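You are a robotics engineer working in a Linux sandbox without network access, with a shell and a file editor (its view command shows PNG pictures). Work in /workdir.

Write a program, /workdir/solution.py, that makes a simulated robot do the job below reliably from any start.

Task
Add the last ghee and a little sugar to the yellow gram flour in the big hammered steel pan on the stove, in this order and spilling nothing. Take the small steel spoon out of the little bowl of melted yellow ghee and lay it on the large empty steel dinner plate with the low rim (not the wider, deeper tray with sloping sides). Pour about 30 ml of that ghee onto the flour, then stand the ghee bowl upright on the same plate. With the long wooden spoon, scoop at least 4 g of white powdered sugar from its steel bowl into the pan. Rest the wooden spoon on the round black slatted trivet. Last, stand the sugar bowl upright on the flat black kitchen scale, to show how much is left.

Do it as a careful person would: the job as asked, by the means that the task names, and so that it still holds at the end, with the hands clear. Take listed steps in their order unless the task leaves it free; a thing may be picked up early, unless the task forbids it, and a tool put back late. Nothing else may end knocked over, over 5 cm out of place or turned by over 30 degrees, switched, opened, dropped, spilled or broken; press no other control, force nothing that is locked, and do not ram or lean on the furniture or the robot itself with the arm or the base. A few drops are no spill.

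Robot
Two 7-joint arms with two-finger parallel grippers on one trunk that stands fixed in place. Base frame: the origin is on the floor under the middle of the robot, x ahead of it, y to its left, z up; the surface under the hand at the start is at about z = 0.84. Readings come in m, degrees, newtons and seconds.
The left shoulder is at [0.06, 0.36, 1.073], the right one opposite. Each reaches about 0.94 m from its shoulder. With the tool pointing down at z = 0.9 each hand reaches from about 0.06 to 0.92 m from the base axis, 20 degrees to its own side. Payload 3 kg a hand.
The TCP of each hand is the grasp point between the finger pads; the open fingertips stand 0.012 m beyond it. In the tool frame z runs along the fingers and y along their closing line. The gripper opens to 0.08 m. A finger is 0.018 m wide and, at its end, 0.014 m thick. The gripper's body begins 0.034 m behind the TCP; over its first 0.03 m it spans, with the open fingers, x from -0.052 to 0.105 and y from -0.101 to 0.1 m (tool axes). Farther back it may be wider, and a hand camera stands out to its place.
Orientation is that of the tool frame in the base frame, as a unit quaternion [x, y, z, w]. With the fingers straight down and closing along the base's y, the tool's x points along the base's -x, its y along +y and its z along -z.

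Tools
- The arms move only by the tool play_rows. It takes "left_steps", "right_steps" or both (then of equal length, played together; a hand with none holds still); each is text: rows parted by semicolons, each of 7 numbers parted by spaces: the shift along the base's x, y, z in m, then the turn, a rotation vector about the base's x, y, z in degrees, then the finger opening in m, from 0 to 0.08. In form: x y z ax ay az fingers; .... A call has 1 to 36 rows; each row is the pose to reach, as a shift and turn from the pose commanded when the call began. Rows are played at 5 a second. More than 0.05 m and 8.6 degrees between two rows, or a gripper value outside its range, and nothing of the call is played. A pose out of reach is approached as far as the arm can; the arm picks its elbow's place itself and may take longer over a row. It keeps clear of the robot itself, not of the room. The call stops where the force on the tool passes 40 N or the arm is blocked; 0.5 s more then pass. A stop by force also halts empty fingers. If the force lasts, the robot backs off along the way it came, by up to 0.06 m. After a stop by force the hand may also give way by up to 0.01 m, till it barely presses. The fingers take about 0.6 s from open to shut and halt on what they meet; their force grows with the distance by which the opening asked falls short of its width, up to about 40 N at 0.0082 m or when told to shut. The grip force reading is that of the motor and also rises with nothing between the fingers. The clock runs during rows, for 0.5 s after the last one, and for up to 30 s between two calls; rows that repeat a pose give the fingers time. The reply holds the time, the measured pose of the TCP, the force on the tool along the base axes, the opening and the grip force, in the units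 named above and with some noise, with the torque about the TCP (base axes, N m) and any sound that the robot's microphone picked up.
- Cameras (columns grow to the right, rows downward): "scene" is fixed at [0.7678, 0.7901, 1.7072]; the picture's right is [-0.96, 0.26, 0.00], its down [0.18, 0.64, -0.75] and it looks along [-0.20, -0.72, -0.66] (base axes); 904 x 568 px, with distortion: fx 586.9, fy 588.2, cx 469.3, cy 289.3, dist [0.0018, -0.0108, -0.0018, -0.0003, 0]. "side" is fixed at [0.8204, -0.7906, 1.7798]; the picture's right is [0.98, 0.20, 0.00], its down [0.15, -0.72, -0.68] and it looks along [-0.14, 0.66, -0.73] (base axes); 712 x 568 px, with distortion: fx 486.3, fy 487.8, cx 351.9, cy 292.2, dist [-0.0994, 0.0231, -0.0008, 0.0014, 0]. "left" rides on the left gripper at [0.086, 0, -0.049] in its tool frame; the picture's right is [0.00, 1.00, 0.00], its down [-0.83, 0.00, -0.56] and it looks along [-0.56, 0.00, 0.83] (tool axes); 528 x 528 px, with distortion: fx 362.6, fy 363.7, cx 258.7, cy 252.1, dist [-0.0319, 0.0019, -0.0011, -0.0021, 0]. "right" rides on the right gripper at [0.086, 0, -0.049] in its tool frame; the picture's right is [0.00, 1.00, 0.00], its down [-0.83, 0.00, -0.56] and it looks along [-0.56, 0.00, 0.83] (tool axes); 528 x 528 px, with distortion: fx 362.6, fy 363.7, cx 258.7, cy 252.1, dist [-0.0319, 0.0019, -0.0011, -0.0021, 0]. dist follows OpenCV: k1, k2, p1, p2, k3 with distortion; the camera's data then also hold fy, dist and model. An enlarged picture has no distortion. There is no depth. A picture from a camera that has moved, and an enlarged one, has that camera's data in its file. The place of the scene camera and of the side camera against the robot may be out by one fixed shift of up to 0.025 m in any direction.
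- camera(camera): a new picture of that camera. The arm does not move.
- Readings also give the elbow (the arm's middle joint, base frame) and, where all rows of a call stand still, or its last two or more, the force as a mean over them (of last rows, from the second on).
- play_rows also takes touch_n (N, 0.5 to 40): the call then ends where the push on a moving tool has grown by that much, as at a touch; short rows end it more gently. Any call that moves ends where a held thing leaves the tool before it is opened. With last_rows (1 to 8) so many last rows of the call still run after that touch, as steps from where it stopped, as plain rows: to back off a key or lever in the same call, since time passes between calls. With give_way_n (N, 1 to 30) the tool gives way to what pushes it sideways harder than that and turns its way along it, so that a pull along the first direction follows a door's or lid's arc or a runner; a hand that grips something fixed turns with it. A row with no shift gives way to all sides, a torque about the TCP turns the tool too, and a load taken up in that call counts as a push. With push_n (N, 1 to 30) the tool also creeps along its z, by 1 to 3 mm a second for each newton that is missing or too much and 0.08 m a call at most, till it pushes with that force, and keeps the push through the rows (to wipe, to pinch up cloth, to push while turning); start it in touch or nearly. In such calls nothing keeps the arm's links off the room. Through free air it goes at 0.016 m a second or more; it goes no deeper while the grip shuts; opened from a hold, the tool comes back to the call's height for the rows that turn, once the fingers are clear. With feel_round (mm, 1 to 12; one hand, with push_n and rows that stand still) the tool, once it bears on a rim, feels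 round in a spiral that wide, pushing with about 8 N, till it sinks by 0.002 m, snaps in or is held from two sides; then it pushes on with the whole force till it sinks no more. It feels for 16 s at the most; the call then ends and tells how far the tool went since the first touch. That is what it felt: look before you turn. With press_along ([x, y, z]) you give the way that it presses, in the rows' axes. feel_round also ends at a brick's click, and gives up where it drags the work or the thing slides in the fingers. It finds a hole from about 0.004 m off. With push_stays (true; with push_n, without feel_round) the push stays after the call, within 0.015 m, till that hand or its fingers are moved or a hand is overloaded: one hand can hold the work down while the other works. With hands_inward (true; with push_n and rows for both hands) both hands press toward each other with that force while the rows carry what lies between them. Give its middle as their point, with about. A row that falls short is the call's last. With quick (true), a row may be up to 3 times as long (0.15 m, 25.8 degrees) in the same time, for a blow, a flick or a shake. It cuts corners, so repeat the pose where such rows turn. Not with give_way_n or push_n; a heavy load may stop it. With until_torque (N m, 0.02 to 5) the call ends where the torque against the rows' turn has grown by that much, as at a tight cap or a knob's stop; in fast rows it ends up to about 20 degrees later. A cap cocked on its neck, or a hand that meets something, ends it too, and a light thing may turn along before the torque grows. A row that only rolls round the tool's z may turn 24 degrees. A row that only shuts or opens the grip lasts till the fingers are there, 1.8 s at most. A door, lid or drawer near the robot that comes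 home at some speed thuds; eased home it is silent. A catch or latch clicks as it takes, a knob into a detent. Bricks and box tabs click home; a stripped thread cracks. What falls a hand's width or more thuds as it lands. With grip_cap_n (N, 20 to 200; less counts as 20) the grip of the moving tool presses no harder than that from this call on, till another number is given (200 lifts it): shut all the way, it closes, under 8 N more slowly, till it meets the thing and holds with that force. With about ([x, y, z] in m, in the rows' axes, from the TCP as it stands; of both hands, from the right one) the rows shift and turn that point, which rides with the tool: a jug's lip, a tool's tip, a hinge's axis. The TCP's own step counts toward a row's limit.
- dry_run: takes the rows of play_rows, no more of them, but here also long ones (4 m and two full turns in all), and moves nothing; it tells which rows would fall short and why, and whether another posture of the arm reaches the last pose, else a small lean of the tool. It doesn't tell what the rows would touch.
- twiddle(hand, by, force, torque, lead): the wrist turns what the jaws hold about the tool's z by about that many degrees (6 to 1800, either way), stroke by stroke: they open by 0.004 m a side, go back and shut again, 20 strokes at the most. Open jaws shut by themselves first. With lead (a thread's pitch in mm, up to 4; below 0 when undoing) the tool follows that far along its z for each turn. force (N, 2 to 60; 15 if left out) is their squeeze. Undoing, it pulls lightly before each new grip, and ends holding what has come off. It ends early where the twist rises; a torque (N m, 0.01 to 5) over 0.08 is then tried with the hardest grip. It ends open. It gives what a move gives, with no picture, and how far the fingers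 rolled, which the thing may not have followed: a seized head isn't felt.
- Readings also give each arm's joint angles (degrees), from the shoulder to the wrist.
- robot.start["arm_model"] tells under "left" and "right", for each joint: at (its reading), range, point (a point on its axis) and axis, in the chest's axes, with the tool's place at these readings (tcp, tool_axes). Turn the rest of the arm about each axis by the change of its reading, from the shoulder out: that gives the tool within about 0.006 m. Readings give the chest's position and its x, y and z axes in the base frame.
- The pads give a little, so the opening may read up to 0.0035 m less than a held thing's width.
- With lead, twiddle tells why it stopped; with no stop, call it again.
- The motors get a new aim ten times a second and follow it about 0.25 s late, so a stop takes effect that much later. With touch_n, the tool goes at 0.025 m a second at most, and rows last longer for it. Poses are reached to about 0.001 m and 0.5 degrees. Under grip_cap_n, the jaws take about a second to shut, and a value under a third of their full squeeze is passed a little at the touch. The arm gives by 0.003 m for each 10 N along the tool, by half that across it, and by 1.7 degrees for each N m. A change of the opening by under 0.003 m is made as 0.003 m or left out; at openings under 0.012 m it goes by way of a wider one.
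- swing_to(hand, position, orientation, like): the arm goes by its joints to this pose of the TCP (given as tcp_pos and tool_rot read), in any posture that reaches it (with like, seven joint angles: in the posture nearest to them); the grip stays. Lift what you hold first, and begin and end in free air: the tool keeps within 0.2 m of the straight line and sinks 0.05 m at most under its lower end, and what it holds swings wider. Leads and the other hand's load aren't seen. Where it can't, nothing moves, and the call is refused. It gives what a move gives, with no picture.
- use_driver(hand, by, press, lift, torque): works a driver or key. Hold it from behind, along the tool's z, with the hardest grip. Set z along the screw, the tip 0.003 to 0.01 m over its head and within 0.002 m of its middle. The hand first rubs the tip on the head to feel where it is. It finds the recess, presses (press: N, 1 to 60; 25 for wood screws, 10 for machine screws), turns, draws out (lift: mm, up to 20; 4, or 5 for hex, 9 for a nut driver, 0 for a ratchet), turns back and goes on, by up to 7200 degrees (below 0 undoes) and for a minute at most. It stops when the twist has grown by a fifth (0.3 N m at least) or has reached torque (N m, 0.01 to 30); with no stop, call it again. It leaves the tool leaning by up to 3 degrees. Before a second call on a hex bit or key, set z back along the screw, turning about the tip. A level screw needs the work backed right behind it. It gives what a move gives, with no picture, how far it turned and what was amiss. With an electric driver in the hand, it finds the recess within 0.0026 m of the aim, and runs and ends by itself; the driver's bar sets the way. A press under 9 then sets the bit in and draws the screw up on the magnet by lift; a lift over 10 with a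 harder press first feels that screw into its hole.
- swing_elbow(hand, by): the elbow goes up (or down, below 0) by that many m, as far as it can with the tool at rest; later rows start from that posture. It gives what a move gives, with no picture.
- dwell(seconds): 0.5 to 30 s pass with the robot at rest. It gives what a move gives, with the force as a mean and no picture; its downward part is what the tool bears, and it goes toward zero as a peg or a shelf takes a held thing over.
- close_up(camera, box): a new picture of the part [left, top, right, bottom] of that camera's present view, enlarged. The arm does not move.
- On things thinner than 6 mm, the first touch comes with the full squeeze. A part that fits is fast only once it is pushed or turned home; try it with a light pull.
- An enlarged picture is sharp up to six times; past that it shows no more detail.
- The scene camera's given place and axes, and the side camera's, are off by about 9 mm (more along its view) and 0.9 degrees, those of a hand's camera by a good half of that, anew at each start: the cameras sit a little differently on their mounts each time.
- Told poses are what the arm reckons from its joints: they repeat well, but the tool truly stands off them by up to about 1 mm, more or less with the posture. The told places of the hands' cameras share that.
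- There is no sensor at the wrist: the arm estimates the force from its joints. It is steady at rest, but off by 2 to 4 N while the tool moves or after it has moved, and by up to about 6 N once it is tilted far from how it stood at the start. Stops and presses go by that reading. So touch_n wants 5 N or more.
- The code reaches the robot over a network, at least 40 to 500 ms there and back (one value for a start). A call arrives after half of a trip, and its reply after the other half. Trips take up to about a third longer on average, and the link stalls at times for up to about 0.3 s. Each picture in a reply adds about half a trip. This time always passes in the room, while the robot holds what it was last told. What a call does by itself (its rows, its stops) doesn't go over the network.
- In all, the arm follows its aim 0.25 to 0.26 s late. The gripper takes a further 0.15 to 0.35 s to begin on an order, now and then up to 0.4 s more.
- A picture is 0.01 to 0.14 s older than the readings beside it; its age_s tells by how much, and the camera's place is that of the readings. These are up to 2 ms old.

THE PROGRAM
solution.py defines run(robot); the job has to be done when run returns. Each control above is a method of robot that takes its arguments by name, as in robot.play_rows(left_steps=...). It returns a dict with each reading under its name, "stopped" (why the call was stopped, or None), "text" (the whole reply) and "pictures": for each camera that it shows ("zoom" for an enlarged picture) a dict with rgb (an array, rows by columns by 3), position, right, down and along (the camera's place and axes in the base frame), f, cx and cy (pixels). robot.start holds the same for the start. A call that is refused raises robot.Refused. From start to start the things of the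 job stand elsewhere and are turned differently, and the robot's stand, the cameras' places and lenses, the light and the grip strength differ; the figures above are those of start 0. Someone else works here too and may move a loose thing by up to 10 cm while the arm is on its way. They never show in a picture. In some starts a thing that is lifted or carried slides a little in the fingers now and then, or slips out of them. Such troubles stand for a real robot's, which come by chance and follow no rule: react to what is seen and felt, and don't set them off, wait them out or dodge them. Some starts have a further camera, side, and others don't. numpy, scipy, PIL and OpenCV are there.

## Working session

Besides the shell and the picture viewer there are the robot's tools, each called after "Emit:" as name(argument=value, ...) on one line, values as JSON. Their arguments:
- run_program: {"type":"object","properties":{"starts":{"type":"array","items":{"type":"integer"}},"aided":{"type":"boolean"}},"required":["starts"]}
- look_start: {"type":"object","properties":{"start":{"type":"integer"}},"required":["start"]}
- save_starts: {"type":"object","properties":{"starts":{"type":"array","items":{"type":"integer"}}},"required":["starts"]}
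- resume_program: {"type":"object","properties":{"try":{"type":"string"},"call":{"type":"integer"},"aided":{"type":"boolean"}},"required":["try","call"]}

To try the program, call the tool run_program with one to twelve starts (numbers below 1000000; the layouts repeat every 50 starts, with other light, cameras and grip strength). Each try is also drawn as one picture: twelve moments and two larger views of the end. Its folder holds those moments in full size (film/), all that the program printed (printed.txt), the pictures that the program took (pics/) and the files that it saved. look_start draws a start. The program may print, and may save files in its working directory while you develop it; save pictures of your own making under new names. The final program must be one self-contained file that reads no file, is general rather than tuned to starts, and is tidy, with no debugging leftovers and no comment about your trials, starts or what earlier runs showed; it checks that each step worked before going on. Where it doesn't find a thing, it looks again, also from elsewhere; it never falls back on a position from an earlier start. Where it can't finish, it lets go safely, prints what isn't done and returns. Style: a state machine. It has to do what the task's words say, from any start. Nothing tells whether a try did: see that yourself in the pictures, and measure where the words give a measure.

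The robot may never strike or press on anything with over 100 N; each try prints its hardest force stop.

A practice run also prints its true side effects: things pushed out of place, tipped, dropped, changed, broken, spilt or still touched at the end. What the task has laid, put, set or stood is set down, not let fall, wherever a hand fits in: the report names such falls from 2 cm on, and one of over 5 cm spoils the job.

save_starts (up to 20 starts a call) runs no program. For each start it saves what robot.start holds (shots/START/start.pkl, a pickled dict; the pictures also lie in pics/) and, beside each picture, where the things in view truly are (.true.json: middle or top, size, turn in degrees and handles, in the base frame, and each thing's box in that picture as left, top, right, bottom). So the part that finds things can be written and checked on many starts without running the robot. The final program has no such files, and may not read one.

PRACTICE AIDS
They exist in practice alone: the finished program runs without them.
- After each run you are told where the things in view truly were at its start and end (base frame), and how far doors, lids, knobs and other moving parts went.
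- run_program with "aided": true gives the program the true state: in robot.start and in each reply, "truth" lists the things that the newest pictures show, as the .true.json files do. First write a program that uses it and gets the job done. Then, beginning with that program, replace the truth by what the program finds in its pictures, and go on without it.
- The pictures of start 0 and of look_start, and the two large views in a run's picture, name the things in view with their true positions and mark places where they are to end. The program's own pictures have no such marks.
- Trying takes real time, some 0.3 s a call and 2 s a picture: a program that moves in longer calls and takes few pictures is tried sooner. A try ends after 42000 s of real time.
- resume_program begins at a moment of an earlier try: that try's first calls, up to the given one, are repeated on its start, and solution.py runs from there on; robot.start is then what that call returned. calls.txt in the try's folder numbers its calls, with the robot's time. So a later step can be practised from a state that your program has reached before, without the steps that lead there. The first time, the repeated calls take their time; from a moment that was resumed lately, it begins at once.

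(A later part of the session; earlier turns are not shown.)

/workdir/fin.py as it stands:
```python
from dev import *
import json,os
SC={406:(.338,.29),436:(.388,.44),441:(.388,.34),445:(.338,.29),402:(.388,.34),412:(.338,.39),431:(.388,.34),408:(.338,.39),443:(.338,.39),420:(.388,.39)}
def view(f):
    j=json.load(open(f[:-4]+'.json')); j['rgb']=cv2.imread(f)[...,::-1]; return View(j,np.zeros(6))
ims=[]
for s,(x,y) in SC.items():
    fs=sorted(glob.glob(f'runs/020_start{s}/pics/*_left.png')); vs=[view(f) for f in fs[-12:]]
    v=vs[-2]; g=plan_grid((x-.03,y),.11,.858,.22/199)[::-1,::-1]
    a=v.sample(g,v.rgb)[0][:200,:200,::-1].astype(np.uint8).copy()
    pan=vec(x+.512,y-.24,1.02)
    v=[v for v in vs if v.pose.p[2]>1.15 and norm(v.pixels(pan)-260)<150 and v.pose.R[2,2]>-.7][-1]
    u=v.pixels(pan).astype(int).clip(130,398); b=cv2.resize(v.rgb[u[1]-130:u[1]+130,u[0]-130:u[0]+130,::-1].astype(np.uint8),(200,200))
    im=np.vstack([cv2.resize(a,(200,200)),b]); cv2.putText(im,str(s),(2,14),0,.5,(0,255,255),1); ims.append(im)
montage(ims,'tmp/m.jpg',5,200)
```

View /workdir/tmp/m.jpg

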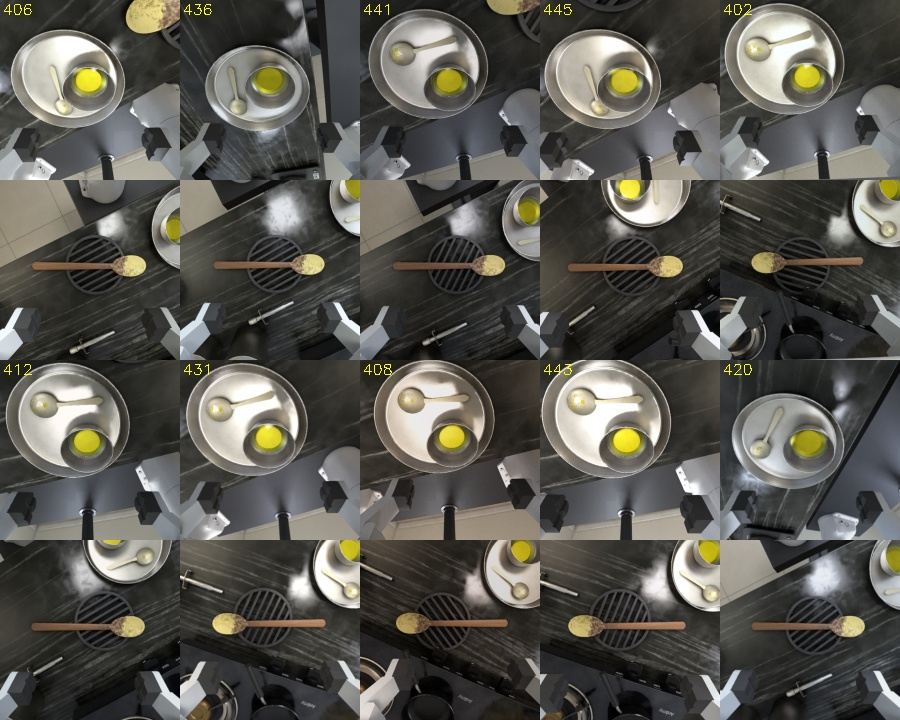

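Emit:
run_program(starts=[513,538,542,548,535,539,525,515,516,519,522,523])

```text
start 513: the program ran to its end; ended at 536 s after 219 calls; force stops 0; side effects: none; picture: runs/021_start513/film.png
truly, at the start (base frame, m): steel ghee spoon middle [0.511, -0.071, 0.875], turned -140.0 degrees; steel dinner plate middle [0.33, -0.12, 0.854], turned -90.0 degrees; steel ghee bowl middle [0.538, -0.054, 0.864], turned -90.0 degrees; hammered steel kadhai pan middle [0.85, 0.15, 1.001], turned -90.0 degrees; wooden spoon middle [0.347, 0.092, 0.859], turned -90.0 degrees; steel sugar bowl middle [0.6, 0.193, 0.871], turned 43.0 degrees; trivet middle [0.325, -0.391, 0.849], turned 90.0 degrees; kitchen scale pan top [0.338, 0.39, 0.858], turned -90.0 degrees
truly, at the end (base frame, m): steel ghee spoon middle [0.385, -0.137, 0.846], turned -105.0 degrees; steel dinner plate middle [0.33, -0.12, 0.854], turned -90.0 degrees; steel ghee bowl middle [0.291, -0.147, 0.868], turned -88.0 degrees; hammered steel kadhai pan middle [0.85, 0.15, 1.001], turned -90.0 degrees; wooden spoon middle [0.332, -0.411, 0.861], turned -65.0 degrees; steel sugar bowl middle [0.339, 0.385, 0.889], turned -37.0 degrees; trivet middle [0.325, -0.391, 0.849], turned 90.0 degrees; kitchen scale pan top [0.338, 0.39, 0.858], turned -90.0 degrees; tall steel besan tin lid middle [0.6, -0.65, 0.965], turned -90.0 degrees; steel raisin bowl middle [0.51, 0.605, 0.86], turned -90.0 degrees; tall steel besan tin middle [0.6, -0.65, 0.905], turned -90.0 degrees; lighter plunger middle [0.532, -0.606, 0.85], slid to -0.0 (shut 0.0, open 0.014); steel cashew bowl middle [0.52, 0.495, 0.86], turned -90.0 degrees; steel gas lighter middle [0.532, -0.526, 0.849], turned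 -90.0 degrees; short steel ghee tin lid middle [0.56, -0.8, 0.92], turned -90.0 degrees; steel almond bowl middle [0.515, 0.385, 0.86], turned -90.0 degrees
truly, parts that move: lighter plunger slides from 0 (shut) to 14 (open) mm: -0 at the start, -0 to -0 on the way, -0 at the end; right gas knob turns from 0 (shut) to 180 (open) degrees: -0 at the start, -0 to -0 on the way, -0 at the end; middle gas knob turns from 0 (shut) to 180 (open) degrees: -0 at the start, -0 to -0 on the way, -0 at the end; left gas knob turns from 0 (shut) to 180 (open) degrees: -0 at the start, -0 to -0 on the way, -0 at the end; kitchen scale tare button slides from 0 (shut) to 2 (open) mm: -0 at the start, -0 to -0 on the way, -0 at the end; top drawer slides from 0 (shut) to 475 (open) mm: 0 at the start, 0 to 0 on the way, 0 at the end; second drawer slides from 0 (shut) to 475 (open) mm: 0 at the start, 0 to 0 on the way, 0 at the end
poured about 29 ml of ghee
sugar covers 9 square cm of the flour
sugar covers 14 square cm of the flour
All done.

start 538: the program ran to its end; ended at 517 s after 219 calls; force stops 0; side effects: none; picture: runs/021_start538/film.png
truly, at the start (base frame, m): steel ghee spoon middle [0.561, -0.071, 0.875], turned -140.0 degrees; steel dinner plate middle [0.38, -0.12, 0.854], turned -90.0 degrees; steel ghee bowl middle [0.588, -0.054, 0.864], turned -90.0 degrees; hammered steel kadhai pan middle [0.9, 0.15, 1.001], turned -90.0 degrees; wooden spoon middle [0.397, 0.092, 0.859], turned -90.0 degrees; steel sugar bowl middle [0.649, 0.242, 0.871], turned 100.0 degrees; trivet middle [0.615, -0.286, 0.849], turned 89.0 degrees; kitchen scale pan top [0.388, 0.39, 0.858], turned -90.0 degrees
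truly, at the end (base frame, m): steel ghee spoon middle [0.434, -0.136, 0.846], turned -105.0 degrees; steel dinner plate middle [0.38, -0.12, 0.854], turned -90.0 degrees; steel ghee bowl middle [0.342, -0.148, 0.868], turned -88.0 degrees; hammered steel kadhai pan middle [0.9, 0.15, 1.001], turned -90.0 degrees; wooden spoon middle [0.559, -0.305, 0.86], turned -130.0 degrees; steel sugar bowl middle [0.389, 0.394, 0.889], turned 24.0 degrees; trivet middle [0.615, -0.286, 0.849], turned 89.0 degrees; kitchen scale pan top [0.388, 0.39, 0.858], turned -90.0 degrees; tall steel besan tin lid middle [0.65, -0.65, 0.965], turned -90.0 degrees; steel raisin bowl middle [0.56, 0.605, 0.86], turned -90.0 degrees; steel cashew bowl middle [0.57, 0.495, 0.86], turned -90.0 degrees; lighter plunger middle [0.582, -0.606, 0.85], slid to -0.0 (shut 0.0, open 0.014); steel gas lighter middle [0.582, -0.526, 0.849], turned -90.0 degrees; tall steel besan tin middle [0.65, -0.65, 0.905], turned -90.0 degrees; kitchen scale middle [0.37, 0.39, 0.849], turned -90.0 degrees; short steel ghee tin lid middle [0.61, -0.8, 0.92], turned -90.0 degrees
truly, parts that move: lighter plunger slides from 0 (shut) to 14 (open) mm: -0 at the start, -0 to -0 on the way, -0 at the end; kitchen scale tare button slides from 0 (shut) to 2 (open) mm: -0 at the start, -0 to -0 on the way, -0 at the end; right gas knob turns from 0 (shut) to 180 (open) degrees: -0 at the start, -0 to -0 on the way, -0 at the end; middle gas knob turns from 0 (shut) to 180 (open) degrees: -0 at the start, -0 to -0 on the way, -0 at the end; left gas knob turns from 0 (shut) to 180 (open) degrees: -0 at the start, -0 to -0 on the way, -0 at the end; top drawer slides from 0 (shut) to 475 (open) mm: 0 at the start, 0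 to 0 on the way, 0 at the end; second drawer slides from 0 (shut) to 475 (open) mm: 0 at the start, 0 to 0 on the way, 0 at the end
poured about 29 ml of ghee
sugar covers 8 square cm of the flour
sugar covers 15 square cm of the flour
All done.

start 542: the program ran to its end; ended at 469 s after 198 calls; force stops 0; side effects: none; picture: runs/021_start542/film.png
truly, at the start (base frame, m): steel ghee spoon middle [0.611, -0.07, 0.875], turned -140.0 degrees; steel dinner plate middle [0.43, -0.12, 0.854], turned -90.0 degrees; steel ghee bowl middle [0.639, -0.053, 0.864], turned -90.0 degrees; hammered steel kadhai pan middle [0.95, 0.15, 1.001], turned -90.0 degrees; wooden spoon middle [0.447, 0.092, 0.859], turned -90.0 degrees; steel sugar bowl middle [0.691, 0.17, 0.871], turned 2.0 degrees; trivet middle [0.438, -0.412, 0.849], turned -42.0 degrees; kitchen scale pan top [0.438, 0.39, 0.858], turned -90.0 degrees; steel almond bowl middle [0.615, 0.385, 0.86], turned -90.0 degrees
truly, at the end (base frame, m): steel ghee spoon middle [0.479, -0.126, 0.846], turned -105.0 degrees; steel dinner plate middle [0.43, -0.12, 0.854], turned -90.0 degrees; steel ghee bowl middle [0.389, -0.148, 0.868], turned -108.0 degrees; hammered steel kadhai pan middle [0.95, 0.15, 1.001], turned -90.0 degrees; wooden spoon middle [0.43, -0.433, 0.861], turned -110.0 degrees; steel sugar bowl middle [0.442, 0.395, 0.889], turned -116.0 degrees; trivet middle [0.438, -0.412, 0.849], turned -42.0 degrees; kitchen scale pan top [0.438, 0.39, 0.858], turned -90.0 degrees; tall steel besan tin lid middle [0.7, -0.65, 0.965], turned -90.0 degrees; steel raisin bowl middle [0.61, 0.605, 0.86], turned -90.0 degrees; kitchen scale middle [0.42, 0.39, 0.849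], turned -90.0 degrees; steel cashew bowl middle [0.62, 0.495, 0.86], turned -90.0 degrees; lighter plunger middle [0.632, -0.606, 0.85], slid to -0.0 (shut 0.0, open 0.014); steel gas lighter middle [0.632, -0.525, 0.849], turned -90.0 degrees; tall steel besan tin middle [0.7, -0.65, 0.905], turned -90.0 degrees; short steel ghee tin lid middle [0.66, -0.8, 0.92], turned -90.0 degrees
truly, parts that move: lighter plunger slides from 0 (shut) to 14 (open) mm: -0 at the start, -0 to -0 on the way, -0 at the end; kitchen scale tare button slides from 0 (shut) to 2 (open) mm: -0 at the start, -0 to -0 on the way, -0 at the end; right gas knob turns from 0 (shut) to 180 (open) degrees: -0 at the start, -0 to -0 on the way, -0 at the end; middle gas knob turns from 0 (shut) to 180 (open) degrees: -0 at the start, -0 to -0 on the way, -0 at the end; left gas knob turns from 0 (shut) to 180 (open) degrees: -0 at the start, -0 to -0 on the way, -0 at the end; top drawer slides from 0 (shut) to 475 (open) mm: 0 at the start, 0 to 0 on the way, 0 at the end; second drawer slides from 0 (shut) to 475 (open) mm: 0 at the start, 0 to 0 on the way, 0 at the end
poured about 31 ml of ghee
sugar covers 14 square cm of the flour
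All done.

start 548: the program ran to its end; ended at 488 s after 198 calls; force stops 0; side effects: none; picture: runs/021_start548/film.png
truly, at the start (base frame, m): steel ghee spoon middle [0.511, -0.12, 0.875], turned -140.0 degrees; steel dinner plate middle [0.33, -0.17, 0.854], turned -90.0 degrees; steel ghee bowl middle [0.539, -0.103, 0.864], turned -90.0 degrees; hammered steel kadhai pan middle [0.85, 0.1, 1.001], turned -90.0 degrees; wooden spoon middle [0.347, 0.042, 0.859], turned -90.0 degrees; steel sugar bowl middle [0.589, 0.145, 0.871], turned 69.0 degrees; trivet middle [0.595, -0.342, 0.849], turned 139.0 degrees; kitchen scale pan top [0.338, 0.34, 0.858], turned -90.0 degrees; middle gas knob middle [0.677, -0.176, 0.889], turned to -0.0 degrees (shut 0.0, open 180.0); right gas knob middle [0.677, -0.288, 0.889], turned to -0.0 degrees (shut 0.0, open 180.0); small black tempering pan middle [0.755, -0.288, 0.958], turned -142.0 degrees; left gas knob middle [0.677, -0.067, 0.889], turned to -0.0 degrees (shut 0.0, open 180.0)
truly, at the end (base frame, m): steel ghee spoon middle [0.331, -0.137, 0.846], turned -29.0 degrees; steel dinner plate middle [0.33, -0.17, 0.854], turned -90.0 degrees; steel ghee bowl middle [0.31, -0.213, 0.868], turned -28.0 degrees; hammered steel kadhai pan middle [0.85, 0.1, 1.001], turned -90.0 degrees; wooden spoon middle [0.586, -0.323, 0.861], turned 115.0 degrees; steel sugar bowl middle [0.337, 0.342, 0.889], turned -12.0 degrees; trivet middle [0.595, -0.342, 0.849], turned 139.0 degrees; kitchen scale pan top [0.338, 0.34, 0.858], turned -90.0 degrees; tall steel besan tin lid middle [0.6, -0.7, 0.965], turned -90.0 degrees; steel raisin bowl middle [0.51, 0.555, 0.86], turned -90.0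 degrees; steel gas lighter middle [0.532, -0.575, 0.849], turned -90.0 degrees; lighter plunger middle [0.532, -0.656, 0.85], slid to -0.0 (shut 0.0, open 0.014); tall steel besan tin middle [0.6, -0.7, 0.905], turned -90.0 degrees; steel cashew bowl middle [0.52, 0.445, 0.86], turned -90.0 degrees; short steel ghee tin lid middle [0.56, -0.85, 0.92], turned -90.0 degrees; steel almond bowl middle [0.515, 0.335, 0.86], turned -90.0 degrees
truly, parts that move: middle gas knob turns from 0 (shut) to 180 (open) degrees: -0 at the start, -0 to -0 on the way, -0 at the end; right gas knob turns from 0 (shut) to 180 (open) degrees: -0 at the start, -0 to -0 on the way, -0 at the end; left gas knob turns from 0 (shut) to 180 (open) degrees: -0 at the start, -0 to -0 on the way, -0 at the end; lighter plunger slides from 0 (shut) to 14 (open) mm: -0 at the start, -0 to -0 on the way, -0 at the end; kitchen scale tare button slides from 0 (shut) to 2 (open) mm: -0 at the start, -0 to -0 on the way, -0 at the end; top drawer slides from 0 (shut) to 475 (open) mm: 0 at the start, 0 to 0 on the way, 0 at the end; second drawer slides from 0 (shut) to 475 (open) mm: 0 at the start, 0 to 0 on the way, 0 at the end
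poured about 30 ml of ghee
sugar covers 11 square cm of the flour
All done.

start 535: the program ran to its end; ended at 521 s after 197 calls; force stops 0; side effects: none; picture: runs/021_start535/film.png
truly, at the start (base frame, m): steel ghee spoon middle [0.561, -0.121, 0.875], turned -140.0 degrees; steel dinner plate middle [0.38, -0.17, 0.854], turned -90.0 degrees; steel ghee bowl middle [0.588, -0.104, 0.864], turned -90.0 degrees; hammered steel kadhai pan middle [0.9, 0.1, 1.001], turned -90.0 degrees; wooden spoon middle [0.397, 0.042, 0.859], turned -90.0 degrees; steel sugar bowl middle [0.637, 0.169, 0.871], turned -49.0 degrees; trivet middle [0.55, -0.34, 0.849], turned -90.0 degrees; kitchen scale pan top [0.388, 0.34, 0.858], turned -90.0 degrees; right gas knob middle [0.727, -0.288, 0.889], turned to -0.0 degrees (shut 0.0, open 180.0); small black tempering pan middle [0.805, -0.289, 0.958], turned -142.0 degrees; middle gas knob middle [0.727, -0.176, 0.889], turned to -0.0 degrees (shut 0.0, open 180.0)
truly, at the end (base frame, m): steel ghee spoon middle [0.436, -0.187, 0.846], turned -105.0 degrees; steel dinner plate middle [0.38, -0.17, 0.854], turned -90.0 degrees; steel ghee bowl middle [0.341, -0.198, 0.868], turned -85.0 degrees; hammered steel kadhai pan middle [0.9, 0.1, 1.001], turned -90.0 degrees; wooden spoon middle [0.537, -0.357, 0.861], turned -125.0 degrees; steel sugar bowl middle [0.388, 0.339, 0.889], turned -128.0 degrees; trivet middle [0.55, -0.34, 0.849], turned -90.0 degrees; kitchen scale pan top [0.388, 0.34, 0.858], turned -90.0 degrees; tall steel besan tin lid middle [0.65, -0.7, 0.965], turned -90.0 degrees; steel raisin bowl middle [0.56, 0.555, 0.86], turned -90.0 degrees; steel gas lighter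 middle [0.582, -0.576, 0.849], turned -90.0 degrees; lighter plunger middle [0.582, -0.656, 0.85], slid to -0.0 (shut 0.0, open 0.014); steel cashew bowl middle [0.57, 0.445, 0.86], turned -90.0 degrees; tall steel besan tin middle [0.65, -0.7, 0.905], turned -90.0 degrees; kitchen scale middle [0.37, 0.34, 0.849], turned -90.0 degrees; short steel ghee tin lid middle [0.61, -0.85, 0.92], turned -90.0 degrees
truly, parts that move: right gas knob turns from 0 (shut) to 180 (open) degrees: -0 at the start, -0 to -0 on the way, -0 at the end; middle gas knob turns from 0 (shut) to 180 (open) degrees: -0 at the start, -0 to -0 on the way, -0 at the end; lighter plunger slides from 0 (shut) to 14 (open) mm: -0 at the start, -0 to -0 on the way, -0 at the end; kitchen scale tare button slides from 0 (shut) to 2 (open) mm: -0 at the start, -0 to -0 on the way, -0 at the end; left gas knob turns from 0 (shut) to 180 (open) degrees: -0 at the start, -0 to -0 on the way, -0 at the end; top drawer slides from 0 (shut) to 475 (open) mm: 0 at the start, 0 to 0 on the way, 0 at the end; second drawer slides from 0 (shut) to 475 (open) mm: 0 at the start, 0 to 0 on the way, 0 at the end
poured about 28 ml of ghee
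sugar covers 13 square cm of the flour
All done.

start 539: the program ran to its end; ended at 492 s after 199 calls; force stops 0; side effects: none; picture: runs/021_start539/film.png
truly, at the start (base frame, m): steel ghee spoon middle [0.511, -0.07, 0.875], turned -140.0 degrees; steel dinner plate middle [0.33, -0.12, 0.854], turned -90.0 degrees; steel ghee bowl middle [0.539, -0.053, 0.864], turned -90.0 degrees; hammered steel kadhai pan middle [0.85, 0.15, 1.001], turned -90.0 degrees; wooden spoon middle [0.347, 0.092, 0.859], turned -90.0 degrees; steel sugar bowl middle [0.586, 0.225, 0.871], turned -20.0 degrees; trivet middle [0.36, -0.414, 0.849], turned -61.0 degrees; kitchen scale pan top [0.338, 0.39, 0.858], turned -90.0 degrees; middle gas knob middle [0.677, -0.126, 0.889], turned to -0.0 degrees (shut 0.0, open 180.0); right gas knob middle [0.677, -0.238, 0.889], turned to -0.0 degrees (shut 0.0, open 180.0); small black tempering pan middle [0.755, -0.238, 0.958], turned -142.0 degrees; left gas knob middle [0.677, -0.017, 0.889], turned to -0.0 degrees (shut 0.0, open 180.0)
truly, at the end (base frame, m): steel ghee spoon middle [0.384, -0.136, 0.846], turned -104.0 degrees; steel dinner plate middle [0.33, -0.12, 0.854], turned -90.0 degrees; steel ghee bowl middle [0.29, -0.147, 0.868], turned -88.0 degrees; hammered steel kadhai pan middle [0.85, 0.15, 1.001], turned -90.0 degrees; wooden spoon middle [0.357, -0.439, 0.861], turned -100.0 degrees; steel sugar bowl middle [0.339, 0.387, 0.889], turned -89.0 degrees; trivet middle [0.36, -0.414, 0.849], turned -61.0 degrees; kitchen scale pan top [0.338, 0.39, 0.858], turned -90.0 degrees; tall steel besan tin lid middle [0.6, -0.65, 0.965], turned -90.0 degrees; steel raisin bowl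 middle [0.51, 0.605, 0.86], turned -90.0 degrees; tall steel besan tin middle [0.6, -0.65, 0.905], turned -90.0 degrees; lighter plunger middle [0.532, -0.606, 0.85], slid to -0.0 (shut 0.0, open 0.014); steel cashew bowl middle [0.52, 0.495, 0.86], turned -90.0 degrees; steel gas lighter middle [0.532, -0.525, 0.849], turned -90.0 degrees; short steel ghee tin lid middle [0.56, -0.8, 0.92], turned -90.0 degrees; steel almond bowl middle [0.515, 0.385, 0.86], turned -90.0 degrees
truly, parts that move: middle gas knob turns from 0 (shut) to 180 (open) degrees: -0 at the start, -0 to -0 on the way, -0 at the end; right gas knob turns from 0 (shut) to 180 (open) degrees: -0 at the start, -0 to -0 on the way, -0 at the end; left gas knob turns from 0 (shut) to 180 (open) degrees: -0 at the start, -0 to -0 on the way, -0 at the end; lighter plunger slides from 0 (shut) to 14 (open) mm: -0 at the start, -0 to -0 on the way, -0 at the end; top drawer slides from 0 (shut) to 475 (open) mm: 0 at the start, 0 to 0 on the way, 0 at the end; second drawer slides from 0 (shut) to 475 (open) mm: 0 at the start, 0 to 0 on the way, 0 at the end; kitchen scale tare button slides from 0 (shut) to 2 (open) mm: -0 at the start, -0 to -0 on the way, -0 at the end
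poured about 31 ml of ghee
sugar covers 17 square cm of the flour
All done.

start 525: the program ran to its end; ended at 475 s after 198 calls; force stops 0; side effects: none; picture: runs/021_start525/film.png
truly, at the start (base frame, m): steel ghee spoon middle [0.511, -0.07, 0.875], turned -140.0 degrees; steel dinner plate middle [0.33, -0.12, 0.854], turned -90.0 degrees; steel ghee bowl middle [0.539, -0.053, 0.864], turned -90.0 degrees; hammered steel kadhai pan middle [0.85, 0.15, 1.001], turned -90.0 degrees; wooden spoon middle [0.347, 0.092, 0.859], turned -90.0 degrees; steel sugar bowl middle [0.582, 0.236, 0.871], turned 152.0 degrees; trivet middle [0.599, -0.275, 0.849], turned 169.0 degrees; kitchen scale pan top [0.338, 0.39, 0.858], turned -90.0 degrees; steel almond bowl middle [0.515, 0.385, 0.86], turned -90.0 degrees; left brass burner middle [0.842, 0.153, 0.943], turned -90.0 degrees; black pan support middle [0.842, 0.153, 0.943], turned -54.0 degrees
truly, at the end (base frame, m): steel ghee spoon middle [0.385, -0.137, 0.846], turned -105.0 degrees; steel dinner plate middle [0.33, -0.12, 0.854], turned -90.0 degrees; steel ghee bowl middle [0.291, -0.148, 0.868], turned -87.0 degrees; hammered steel kadhai pan middle [0.85, 0.15, 1.001], turned -90.0 degrees; wooden spoon middle [0.59, -0.258, 0.861], turned 115.0 degrees; steel sugar bowl middle [0.34, 0.393, 0.889], turned 81.0 degrees; trivet middle [0.599, -0.275, 0.849], turned 168.0 degrees; kitchen scale pan top [0.338, 0.39, 0.858], turned -90.0 degrees; tall steel besan tin lid middle [0.6, -0.65, 0.965], turned -90.0 degrees; steel raisin bowl middle [0.51, 0.605, 0.86], turned -90.0 degrees; tall steel besan tin middle [0.6, -0.65, 0.905], turned -90.0 degrees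; lighter plunger middle [0.532, -0.606, 0.85], slid to -0.0 (shut 0.0, open 0.014); steel cashew bowl middle [0.52, 0.495, 0.86], turned -90.0 degrees; steel gas lighter middle [0.532, -0.525, 0.849], turned -90.0 degrees; short steel ghee tin lid middle [0.56, -0.8, 0.92], turned -90.0 degrees; steel almond bowl middle [0.515, 0.385, 0.86], turned -90.0 degrees
truly, parts that move: lighter plunger slides from 0 (shut) to 14 (open) mm: -0 at the start, -0 to -0 on the way, -0 at the end; right gas knob turns from 0 (shut) to 180 (open) degrees: -0 at the start, -0 to -0 on the way, -0 at the end; middle gas knob turns from 0 (shut) to 180 (open) degrees: -0 at the start, -0 to -0 on the way, -0 at the end; left gas knob turns from 0 (shut) to 180 (open) degrees: -0 at the start, -0 to -0 on the way, -0 at the end; kitchen scale tare button slides from 0 (shut) to 2 (open) mm: -0 at the start, -0 to -0 on the way, -0 at the end; top drawer slides from 0 (shut) to 475 (open) mm: 0 at the start, 0 to 0 on the way, 0 at the end; second drawer slides from 0 (shut) to 475 (open) mm: 0 at the start, 0 to 0 on the way, 0 at the end
poured about 31 ml of ghee
sugar covers 21 square cm of the flour
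All done.

start 515: the program ran to its end; ended at 490 s after 197 calls; force stops 0; side effects: none; picture: runs/021_start515/film.png
truly, at the start (base frame, m): steel ghee spoon middle [0.561, -0.171, 0.875], turned -140.0 degrees; steel dinner plate middle [0.38, -0.22, 0.854], turned -90.0 degrees; steel ghee bowl middle [0.588, -0.154, 0.864], turned -90.0 degrees; hammered steel kadhai pan middle [0.9, 0.05, 1.001], turned -90.0 degrees; wooden spoon middle [0.397, -0.008, 0.859], turned -90.0 degrees; steel sugar bowl middle [0.608, 0.12, 0.871], turned 14.0 degrees; trivet middle [0.626, -0.374, 0.849], turned -103.0 degrees; kitchen scale pan top [0.388, 0.29, 0.858], turned -90.0 degrees
truly, at the end (base frame, m): steel ghee spoon middle [0.434, -0.236, 0.846], turned -105.0 degrees; steel dinner plate middle [0.38, -0.22, 0.854], turned -90.0 degrees; steel ghee bowl middle [0.341, -0.248, 0.868], turned -88.0 degrees; hammered steel kadhai pan middle [0.9, 0.05, 1.001], turned -90.0 degrees; wooden spoon middle [0.617, -0.355, 0.861], turned 115.0 degrees; steel sugar bowl middle [0.389, 0.296, 0.889], turned -72.0 degrees; trivet middle [0.626, -0.374, 0.849], turned -103.0 degrees; kitchen scale pan top [0.388, 0.29, 0.858], turned -90.0 degrees; tall steel besan tin lid middle [0.65, -0.75, 0.965], turned -90.0 degrees; steel raisin bowl middle [0.56, 0.505, 0.86], turned -90.0 degrees; steel gas lighter middle [0.582, -0.626, 0.849], turned -90.0 degrees; lighter plunger middle [0.582, -0.706, 0.85], slid to -0.0 (shut 0.0, open 0.014); steel cashew bowl middle [0.57, 0.395, 0.86], turned -90.0 degrees; tall steel besan tin middle [0.65, -0.75, 0.905], turned -90.0 degrees
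truly, parts that move: lighter plunger slides from 0 (shut) to 14 (open) mm: -0 at the start, -0 to -0 on the way, -0 at the end; kitchen scale tare button slides from 0 (shut) to 2 (open) mm: -0 at the start, -0 to -0 on the way, -0 at the end; middle gas knob turns from 0 (shut) to 180 (open) degrees: -0 at the start, -0 to -0 on the way, -0 at the end; left gas knob turns from 0 (shut) to 180 (open) degrees: -0 at the start, -0 to -0 on the way, -0 at the end; right gas knob turns from 0 (shut) to 180 (open) degrees: -0 at the start, -0 to -0 on the way, -0 at the end; top drawer slides from 0 (shut) to 475 (open) mm: 0 at the start, 0 to 0 on the way, 0 at the end; second drawer slides from 0 (shut) to 475 (open) mm: 0 at the start, 0 to 0 on the way, 0 at the end
poured about 32 ml of ghee
sugar covers 13 square cm of the flour
All done.

start 516: the program ran to its end; ended at 459 s after 196 calls; force stops 0; side effects: none; picture: runs/021_start516/film.png
truly, at the start (base frame, m): steel ghee spoon middle [0.561, -0.12, 0.875], turned -140.0 degrees; steel dinner plate middle [0.38, -0.17, 0.854], turned -90.0 degrees; steel ghee bowl middle [0.589, -0.103, 0.864], turned -90.0 degrees; hammered steel kadhai pan middle [0.9, 0.1, 1.001], turned -90.0 degrees; wooden spoon middle [0.397, 0.042, 0.859], turned -90.0 degrees; steel sugar bowl middle [0.573, 0.188, 0.871], turned 3.0 degrees; trivet middle [0.645, -0.341, 0.849], turned -97.0 degrees; kitchen scale pan top [0.388, 0.34, 0.858], turned -90.0 degrees
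truly, at the end (base frame, m): steel ghee spoon middle [0.434, -0.186, 0.846], turned -105.0 degrees; steel dinner plate middle [0.38, -0.17, 0.854], turned -90.0 degrees; steel ghee bowl middle [0.341, -0.198, 0.868], turned -88.0 degrees; hammered steel kadhai pan middle [0.9, 0.1, 1.001], turned -90.0 degrees; wooden spoon middle [0.636, -0.322, 0.861], turned 115.0 degrees; steel sugar bowl middle [0.393, 0.346, 0.889], turned 79.0 degrees; trivet middle [0.645, -0.341, 0.849], turned -97.0 degrees; kitchen scale pan top [0.388, 0.34, 0.858], turned -90.0 degrees; tall steel besan tin lid middle [0.65, -0.7, 0.965], turned -90.0 degrees; steel raisin bowl middle [0.56, 0.555, 0.86], turned -90.0 degrees; steel gas lighter middle [0.582, -0.575, 0.849], turned -90.0 degrees; lighter plunger middle [0.582, -0.656, 0.85], slid to -0.0 (shut 0.0, open 0.014); steel cashew bowl middle [0.57, 0.445, 0.86], turned -90.0 degrees; tall steel besan tin middle [0.65, -0.7, 0.905], turned -90.0 degrees; kitchen scale middle [0.37, 0.34, 0.849], turned -90.0 degrees; short steel ghee tin lid middle [0.61, -0.85, 0.92], turned -90.0 degrees
truly, parts that move: lighter plunger slides from 0 (shut) to 14 (open) mm: -0 at the start, -0 to -0 on the way, -0 at the end; kitchen scale tare button slides from 0 (shut) to 2 (open) mm: -0 at the start, -0 to -0 on the way, -0 at the end; middle gas knob turns from 0 (shut) to 180 (open) degrees: -0 at the start, -0 to -0 on the way, -0 at the end; right gas knob turns from 0 (shut) to 180 (open) degrees: -0 at the start, -0 to -0 on the way, -0 at the end; left gas knob turns from 0 (shut) to 180 (open) degrees: -0 at the start, -0 to -0 on the way, -0 at the end; top drawer slides from 0 (shut) to 475 (open) mm: 0 at the start, 0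 to 0 on the way, 0 at the end; second drawer slides from 0 (shut) to 475 (open) mm: 0 at the start, 0 to 0 on the way, 0 at the end
poured about 29 ml of ghee
sugar covers 13 square cm of the flour
All done.

start 519: the program ran to its end; ended at 566 s after 210 calls; force stops 0; side effects: none; picture: runs/021_start519/film.png
truly, at the start (base frame, m): steel ghee spoon middle [0.611, -0.07, 0.875], turned -140.0 degrees; steel dinner plate middle [0.43, -0.12, 0.854], turned -90.0 degrees; steel ghee bowl middle [0.639, -0.053, 0.864], turned -90.0 degrees; hammered steel kadhai pan middle [0.95, 0.15, 1.001], turned -90.0 degrees; wooden spoon middle [0.447, 0.092, 0.859], turned -90.0 degrees; steel sugar bowl middle [0.596, 0.201, 0.871], turned 82.0 degrees; trivet middle [0.455, -0.392, 0.849], turned 130.0 degrees; kitchen scale pan top [0.438, 0.39, 0.858], turned -90.0 degrees; steel almond bowl middle [0.615, 0.385, 0.86], turned -90.0 degrees
truly, at the end (base frame, m): steel ghee spoon middle [0.485, -0.137, 0.846], turned -105.0 degrees; steel dinner plate middle [0.43, -0.12, 0.854], turned -90.0 degrees; steel ghee bowl middle [0.392, -0.148, 0.868], turned -88.0 degrees; hammered steel kadhai pan middle [0.95, 0.15, 1.001], turned -90.0 degrees; wooden spoon middle [0.449, -0.411, 0.861], turned -110.0 degrees; steel sugar bowl middle [0.439, 0.393, 0.889], turned 106.0 degrees; trivet middle [0.455, -0.392, 0.849], turned 130.0 degrees; kitchen scale pan top [0.438, 0.39, 0.858], turned -90.0 degrees; tall steel besan tin lid middle [0.7, -0.65, 0.965], turned -90.0 degrees; steel raisin bowl middle [0.61, 0.605, 0.86], turned -90.0 degrees; kitchen scale middle [0.42, 0.39, 0.849], turned -90.0 degrees; steel cashew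 bowl middle [0.62, 0.495, 0.86], turned -90.0 degrees; lighter plunger middle [0.632, -0.606, 0.85], slid to -0.0 (shut 0.0, open 0.014); steel gas lighter middle [0.632, -0.525, 0.849], turned -90.0 degrees; tall steel besan tin middle [0.7, -0.65, 0.905], turned -90.0 degrees; short steel ghee tin lid middle [0.66, -0.8, 0.92], turned -90.0 degrees
truly, parts that move: lighter plunger slides from 0 (shut) to 14 (open) mm: -0 at the start, -0 to -0 on the way, -0 at the end; kitchen scale tare button slides from 0 (shut) to 2 (open) mm: -0 at the start, -0 to -0 on the way, -0 at the end; right gas knob turns from 0 (shut) to 180 (open) degrees: -0 at the start, -0 to -0 on the way, -0 at the end; middle gas knob turns from 0 (shut) to 180 (open) degrees: -0 at the start, -0 to -0 on the way, -0 at the end; left gas knob turns from 0 (shut) to 180 (open) degrees: -0 at the start, -0 to -0 on the way, -0 at the end; second drawer slides from 0 (shut) to 475 (open) mm: 0 at the start, 0 to 0 on the way, 0 at the end; top drawer slides from 0 (shut) to 475 (open) mm: 0 at the start, 0 to 0 on the way, 0 at the end
poured about 31 ml of ghee
scoop_sugar: the wooden spoon slipped out of the fingers
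sugar covers 16 square cm of the flour
All done.

start 522: the program ran to its end; ended at 447 s after 187 calls; force stops 0; side effects: none; picture: runs/021_start522/film.png
truly, at the start (base frame, m): steel ghee spoon middle [0.561, -0.12, 0.875], turned -140.0 degrees; steel dinner plate middle [0.38, -0.17, 0.854], turned -90.0 degrees; steel ghee bowl middle [0.589, -0.103, 0.864], turned -90.0 degrees; hammered steel kadhai pan middle [0.9, 0.1, 1.001], turned -90.0 degrees; wooden spoon middle [0.397, 0.042, 0.859], turned -90.0 degrees; steel sugar bowl middle [0.605, 0.177, 0.871], turned 70.0 degrees; trivet middle [0.55, -0.34, 0.849], turned -90.0 degrees; kitchen scale pan top [0.388, 0.34, 0.858], turned -90.0 degrees; middle gas knob middle [0.727, -0.176, 0.889], turned to -0.0 degrees (shut 0.0, open 180.0); steel almond bowl middle [0.565, 0.335, 0.86], turned -90.0 degrees
truly, at the end (base frame, m): steel ghee spoon middle [0.435, -0.188, 0.846], turned -104.0 degrees; steel dinner plate middle [0.38, -0.17, 0.854], turned -90.0 degrees; steel ghee bowl middle [0.344, -0.197, 0.868], turned -88.0 degrees; hammered steel kadhai pan middle [0.9, 0.1, 1.001], turned -90.0 degrees; wooden spoon middle [0.539, -0.357, 0.861], turned -125.0 degrees; steel sugar bowl middle [0.39, 0.34, 0.889], turned 144.0 degrees; trivet middle [0.55, -0.34, 0.849], turned -90.0 degrees; kitchen scale pan top [0.388, 0.34, 0.858], turned -90.0 degrees; tall steel besan tin lid middle [0.65, -0.7, 0.965], turned -90.0 degrees; steel raisin bowl middle [0.56, 0.555, 0.86], turned -90.0 degrees; steel gas lighter middle [0.582, -0.575, 0.849], turned -90.0 degrees; lighter plunger middle [0.582, -0.656, 0.85], slid to -0.0 (shut 0.0, open 0.014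); steel cashew bowl middle [0.57, 0.445, 0.86], turned -90.0 degrees; tall steel besan tin middle [0.65, -0.7, 0.905], turned -90.0 degrees; kitchen scale middle [0.37, 0.34, 0.849], turned -90.0 degrees; short steel ghee tin lid middle [0.61, -0.85, 0.92], turned -90.0 degrees
truly, parts that move: middle gas knob turns from 0 (shut) to 180 (open) degrees: -0 at the start, -0 to -0 on the way, -0 at the end; lighter plunger slides from 0 (shut) to 14 (open) mm: -0 at the start, -0 to -0 on the way, -0 at the end; kitchen scale tare button slides from 0 (shut) to 2 (open) mm: -0 at the start, -0 to -0 on the way, -0 at the end; right gas knob turns from 0 (shut) to 180 (open) degrees: -0 at the start, -0 to -0 on the way, -0 at the end; left gas knob turns from 0 (shut) to 180 (open) degrees: -0 at the start, -0 to -0 on the way, -0 at the end; top drawer slides from 0 (shut) to 475 (open) mm: 0 at the start, 0 to 0 on the way, 0 at the end; second drawer slides from 0 (shut) to 475 (open) mm: 0 at the start, 0 to 0 on the way, 0 at the end
poured about 29 ml of ghee
sugar covers 15 square cm of the flour
All done.

start 523: the program ran to its end; ended at 440 s after 188 calls; force stops 0; side effects: none; picture: runs/021_start523/film.png
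truly, at the start (base frame, m): steel ghee spoon middle [0.561, -0.07, 0.875], turned -140.0 degrees; steel dinner plate middle [0.38, -0.12, 0.854], turned -90.0 degrees; steel ghee bowl middle [0.589, -0.053, 0.864], turned -90.0 degrees; hammered steel kadhai pan middle [0.9, 0.15, 1.001], turned -90.0 degrees; wooden spoon middle [0.397, 0.092, 0.859], turned -90.0 degrees; steel sugar bowl middle [0.62, 0.166, 0.871], turned -7.0 degrees; trivet middle [0.659, -0.291, 0.849], turned 6.0 degrees; kitchen scale pan top [0.388, 0.39, 0.858], turned -90.0 degrees
truly, at the end (base frame, m): steel ghee spoon middle [0.434, -0.136, 0.846], turned -105.0 degrees; steel dinner plate middle [0.38, -0.12, 0.854], turned -90.0 degrees; steel ghee bowl middle [0.341, -0.148, 0.868], turned -105.0 degrees; hammered steel kadhai pan middle [0.9, 0.15, 1.001], turned -90.0 degrees; wooden spoon middle [0.634, -0.28, 0.861], turned 115.0 degrees; steel sugar bowl middle [0.389, 0.393, 0.889], turned -69.0 degrees; trivet middle [0.659, -0.291, 0.849], turned 7.0 degrees; kitchen scale pan top [0.388, 0.39, 0.858], turned -90.0 degrees; tall steel besan tin lid middle [0.65, -0.65, 0.965], turned -90.0 degrees; steel raisin bowl middle [0.56, 0.605, 0.86], turned -90.0 degrees; steel cashew bowl middle [0.57, 0.495, 0.86], turned -90.0 degrees; lighter plunger middle [0.582, -0.606, 0.85], slid to -0.0 (shut 0.0, open 0.014); steel gas lighter middle [0.582, -0.525, 0.849], turned -90.0 degrees; tall steel besan tin middle [0.65, -0.65, 0.905], turned -90.0 degrees; kitchen scale middle [0.37, 0.39, 0.849], turned -90.0 degrees; short steel ghee tin lid middle [0.61, -0.8, 0.92], turned -90.0 degrees
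truly, parts that move: lighter plunger slides from 0 (shut) to 14 (open) mm: -0 at the start, -0 to -0 on the way, -0 at the end; kitchen scale tare button slides from 0 (shut) to 2 (open) mm: -0 at the start, -0 to -0 on the way, -0 at the end; right gas knob turns from 0 (shut) to 180 (open) degrees: -0 at the start, -0 to -0 on the way, -0 at the end; middle gas knob turns from 0 (shut) to 180 (open) degrees: -0 at the start, -0 to -0 on the way, -0 at the end; left gas knob turns from 0 (shut) to 180 (open) degrees: -0 at the start, -0 to -0 on the way, -0 at the end; top drawer slides from 0 (shut) to 475 (open) mm: 0 at the start, 0 to 0 on the way, 0 at the end; second drawer slides from 0 (shut) to 475 (open) mm: 0 at the start, 0 to 0 on the way, 0 at the end
poured about 31 ml of ghee
sugar covers 12 square cm of the flour
All done.
```

```bash
cd /workdir
cmp solution.py runs/021_start523/solution.py && cmp solution.py runs/020_start406/solution.py && echo "same file as tested"
sed -i 's/^SC=.*/SC={513:(.338,.39),538:(.388,.39),542:(.438,.39),548:(.338,.34),535:(.388,.34),539:(.338,.39),525:(.338,.39),515:(.388,.29),516:(.388,.34),519:(.438,.39),522:(.388,.34),523:(.388,.39)}/; s/020_start/021_start/; s/,5,200)/,6,170)/' fin.py; python3 fin.py; grep -n "#" solution.py | grep -iE "start|trial|run |debug|todo"
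```

```text
same file as tested
```

View /workdir/tmp/m.jpg

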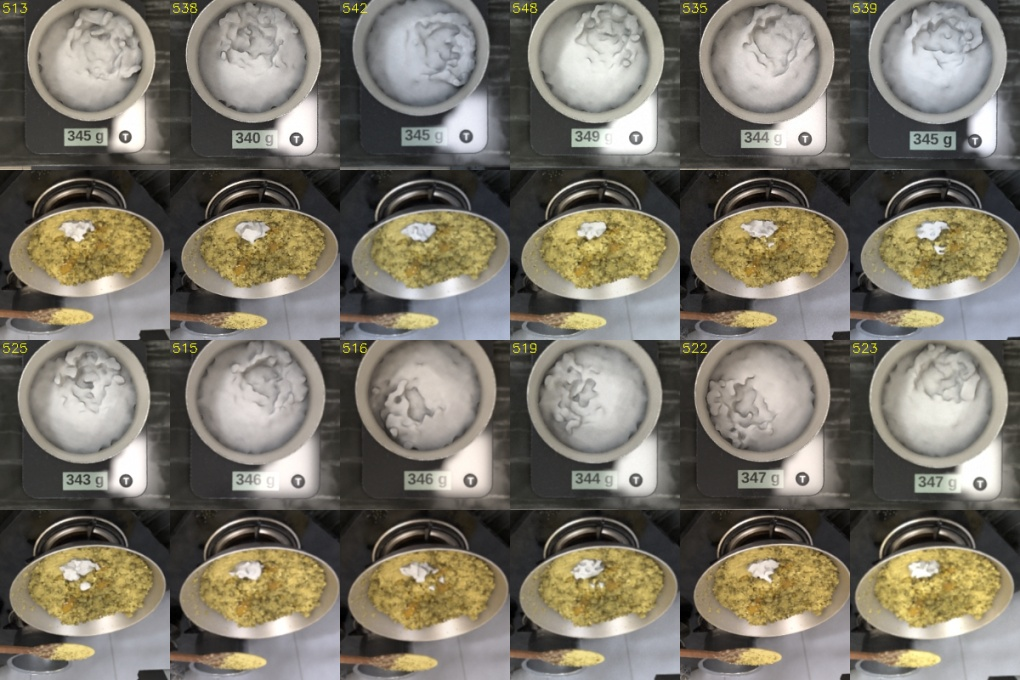

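```bash
cd /workdir && cmp solution.py tmp/clean_020.py && echo "identical to tested copy" && python3 -c "import ast;ast.parse(open('solution.py').read());print('parses')" && wc -l solution.py && echo "--- file access / debug / truth:" && grep -nE "open\(|pickle|imread|imwrite|np\.load|np\.save|DEBUG|truth" solution.py; echo "--- imports:"; grep -nE "^(import|from) " solution.py
```

```text
identical to tested copy
parses
1339 solution.py
--- file access / debug / truth:
--- imports:
6:from collections import Counter
7:from functools import cache
8:from itertools import combinations, product
10:import cv2
11:import numpy as np
12:from scipy.optimize import least_squares, minimize
13:from scipy.spatial import cKDTree
14:from scipy.spatial.transform import Rotation
```

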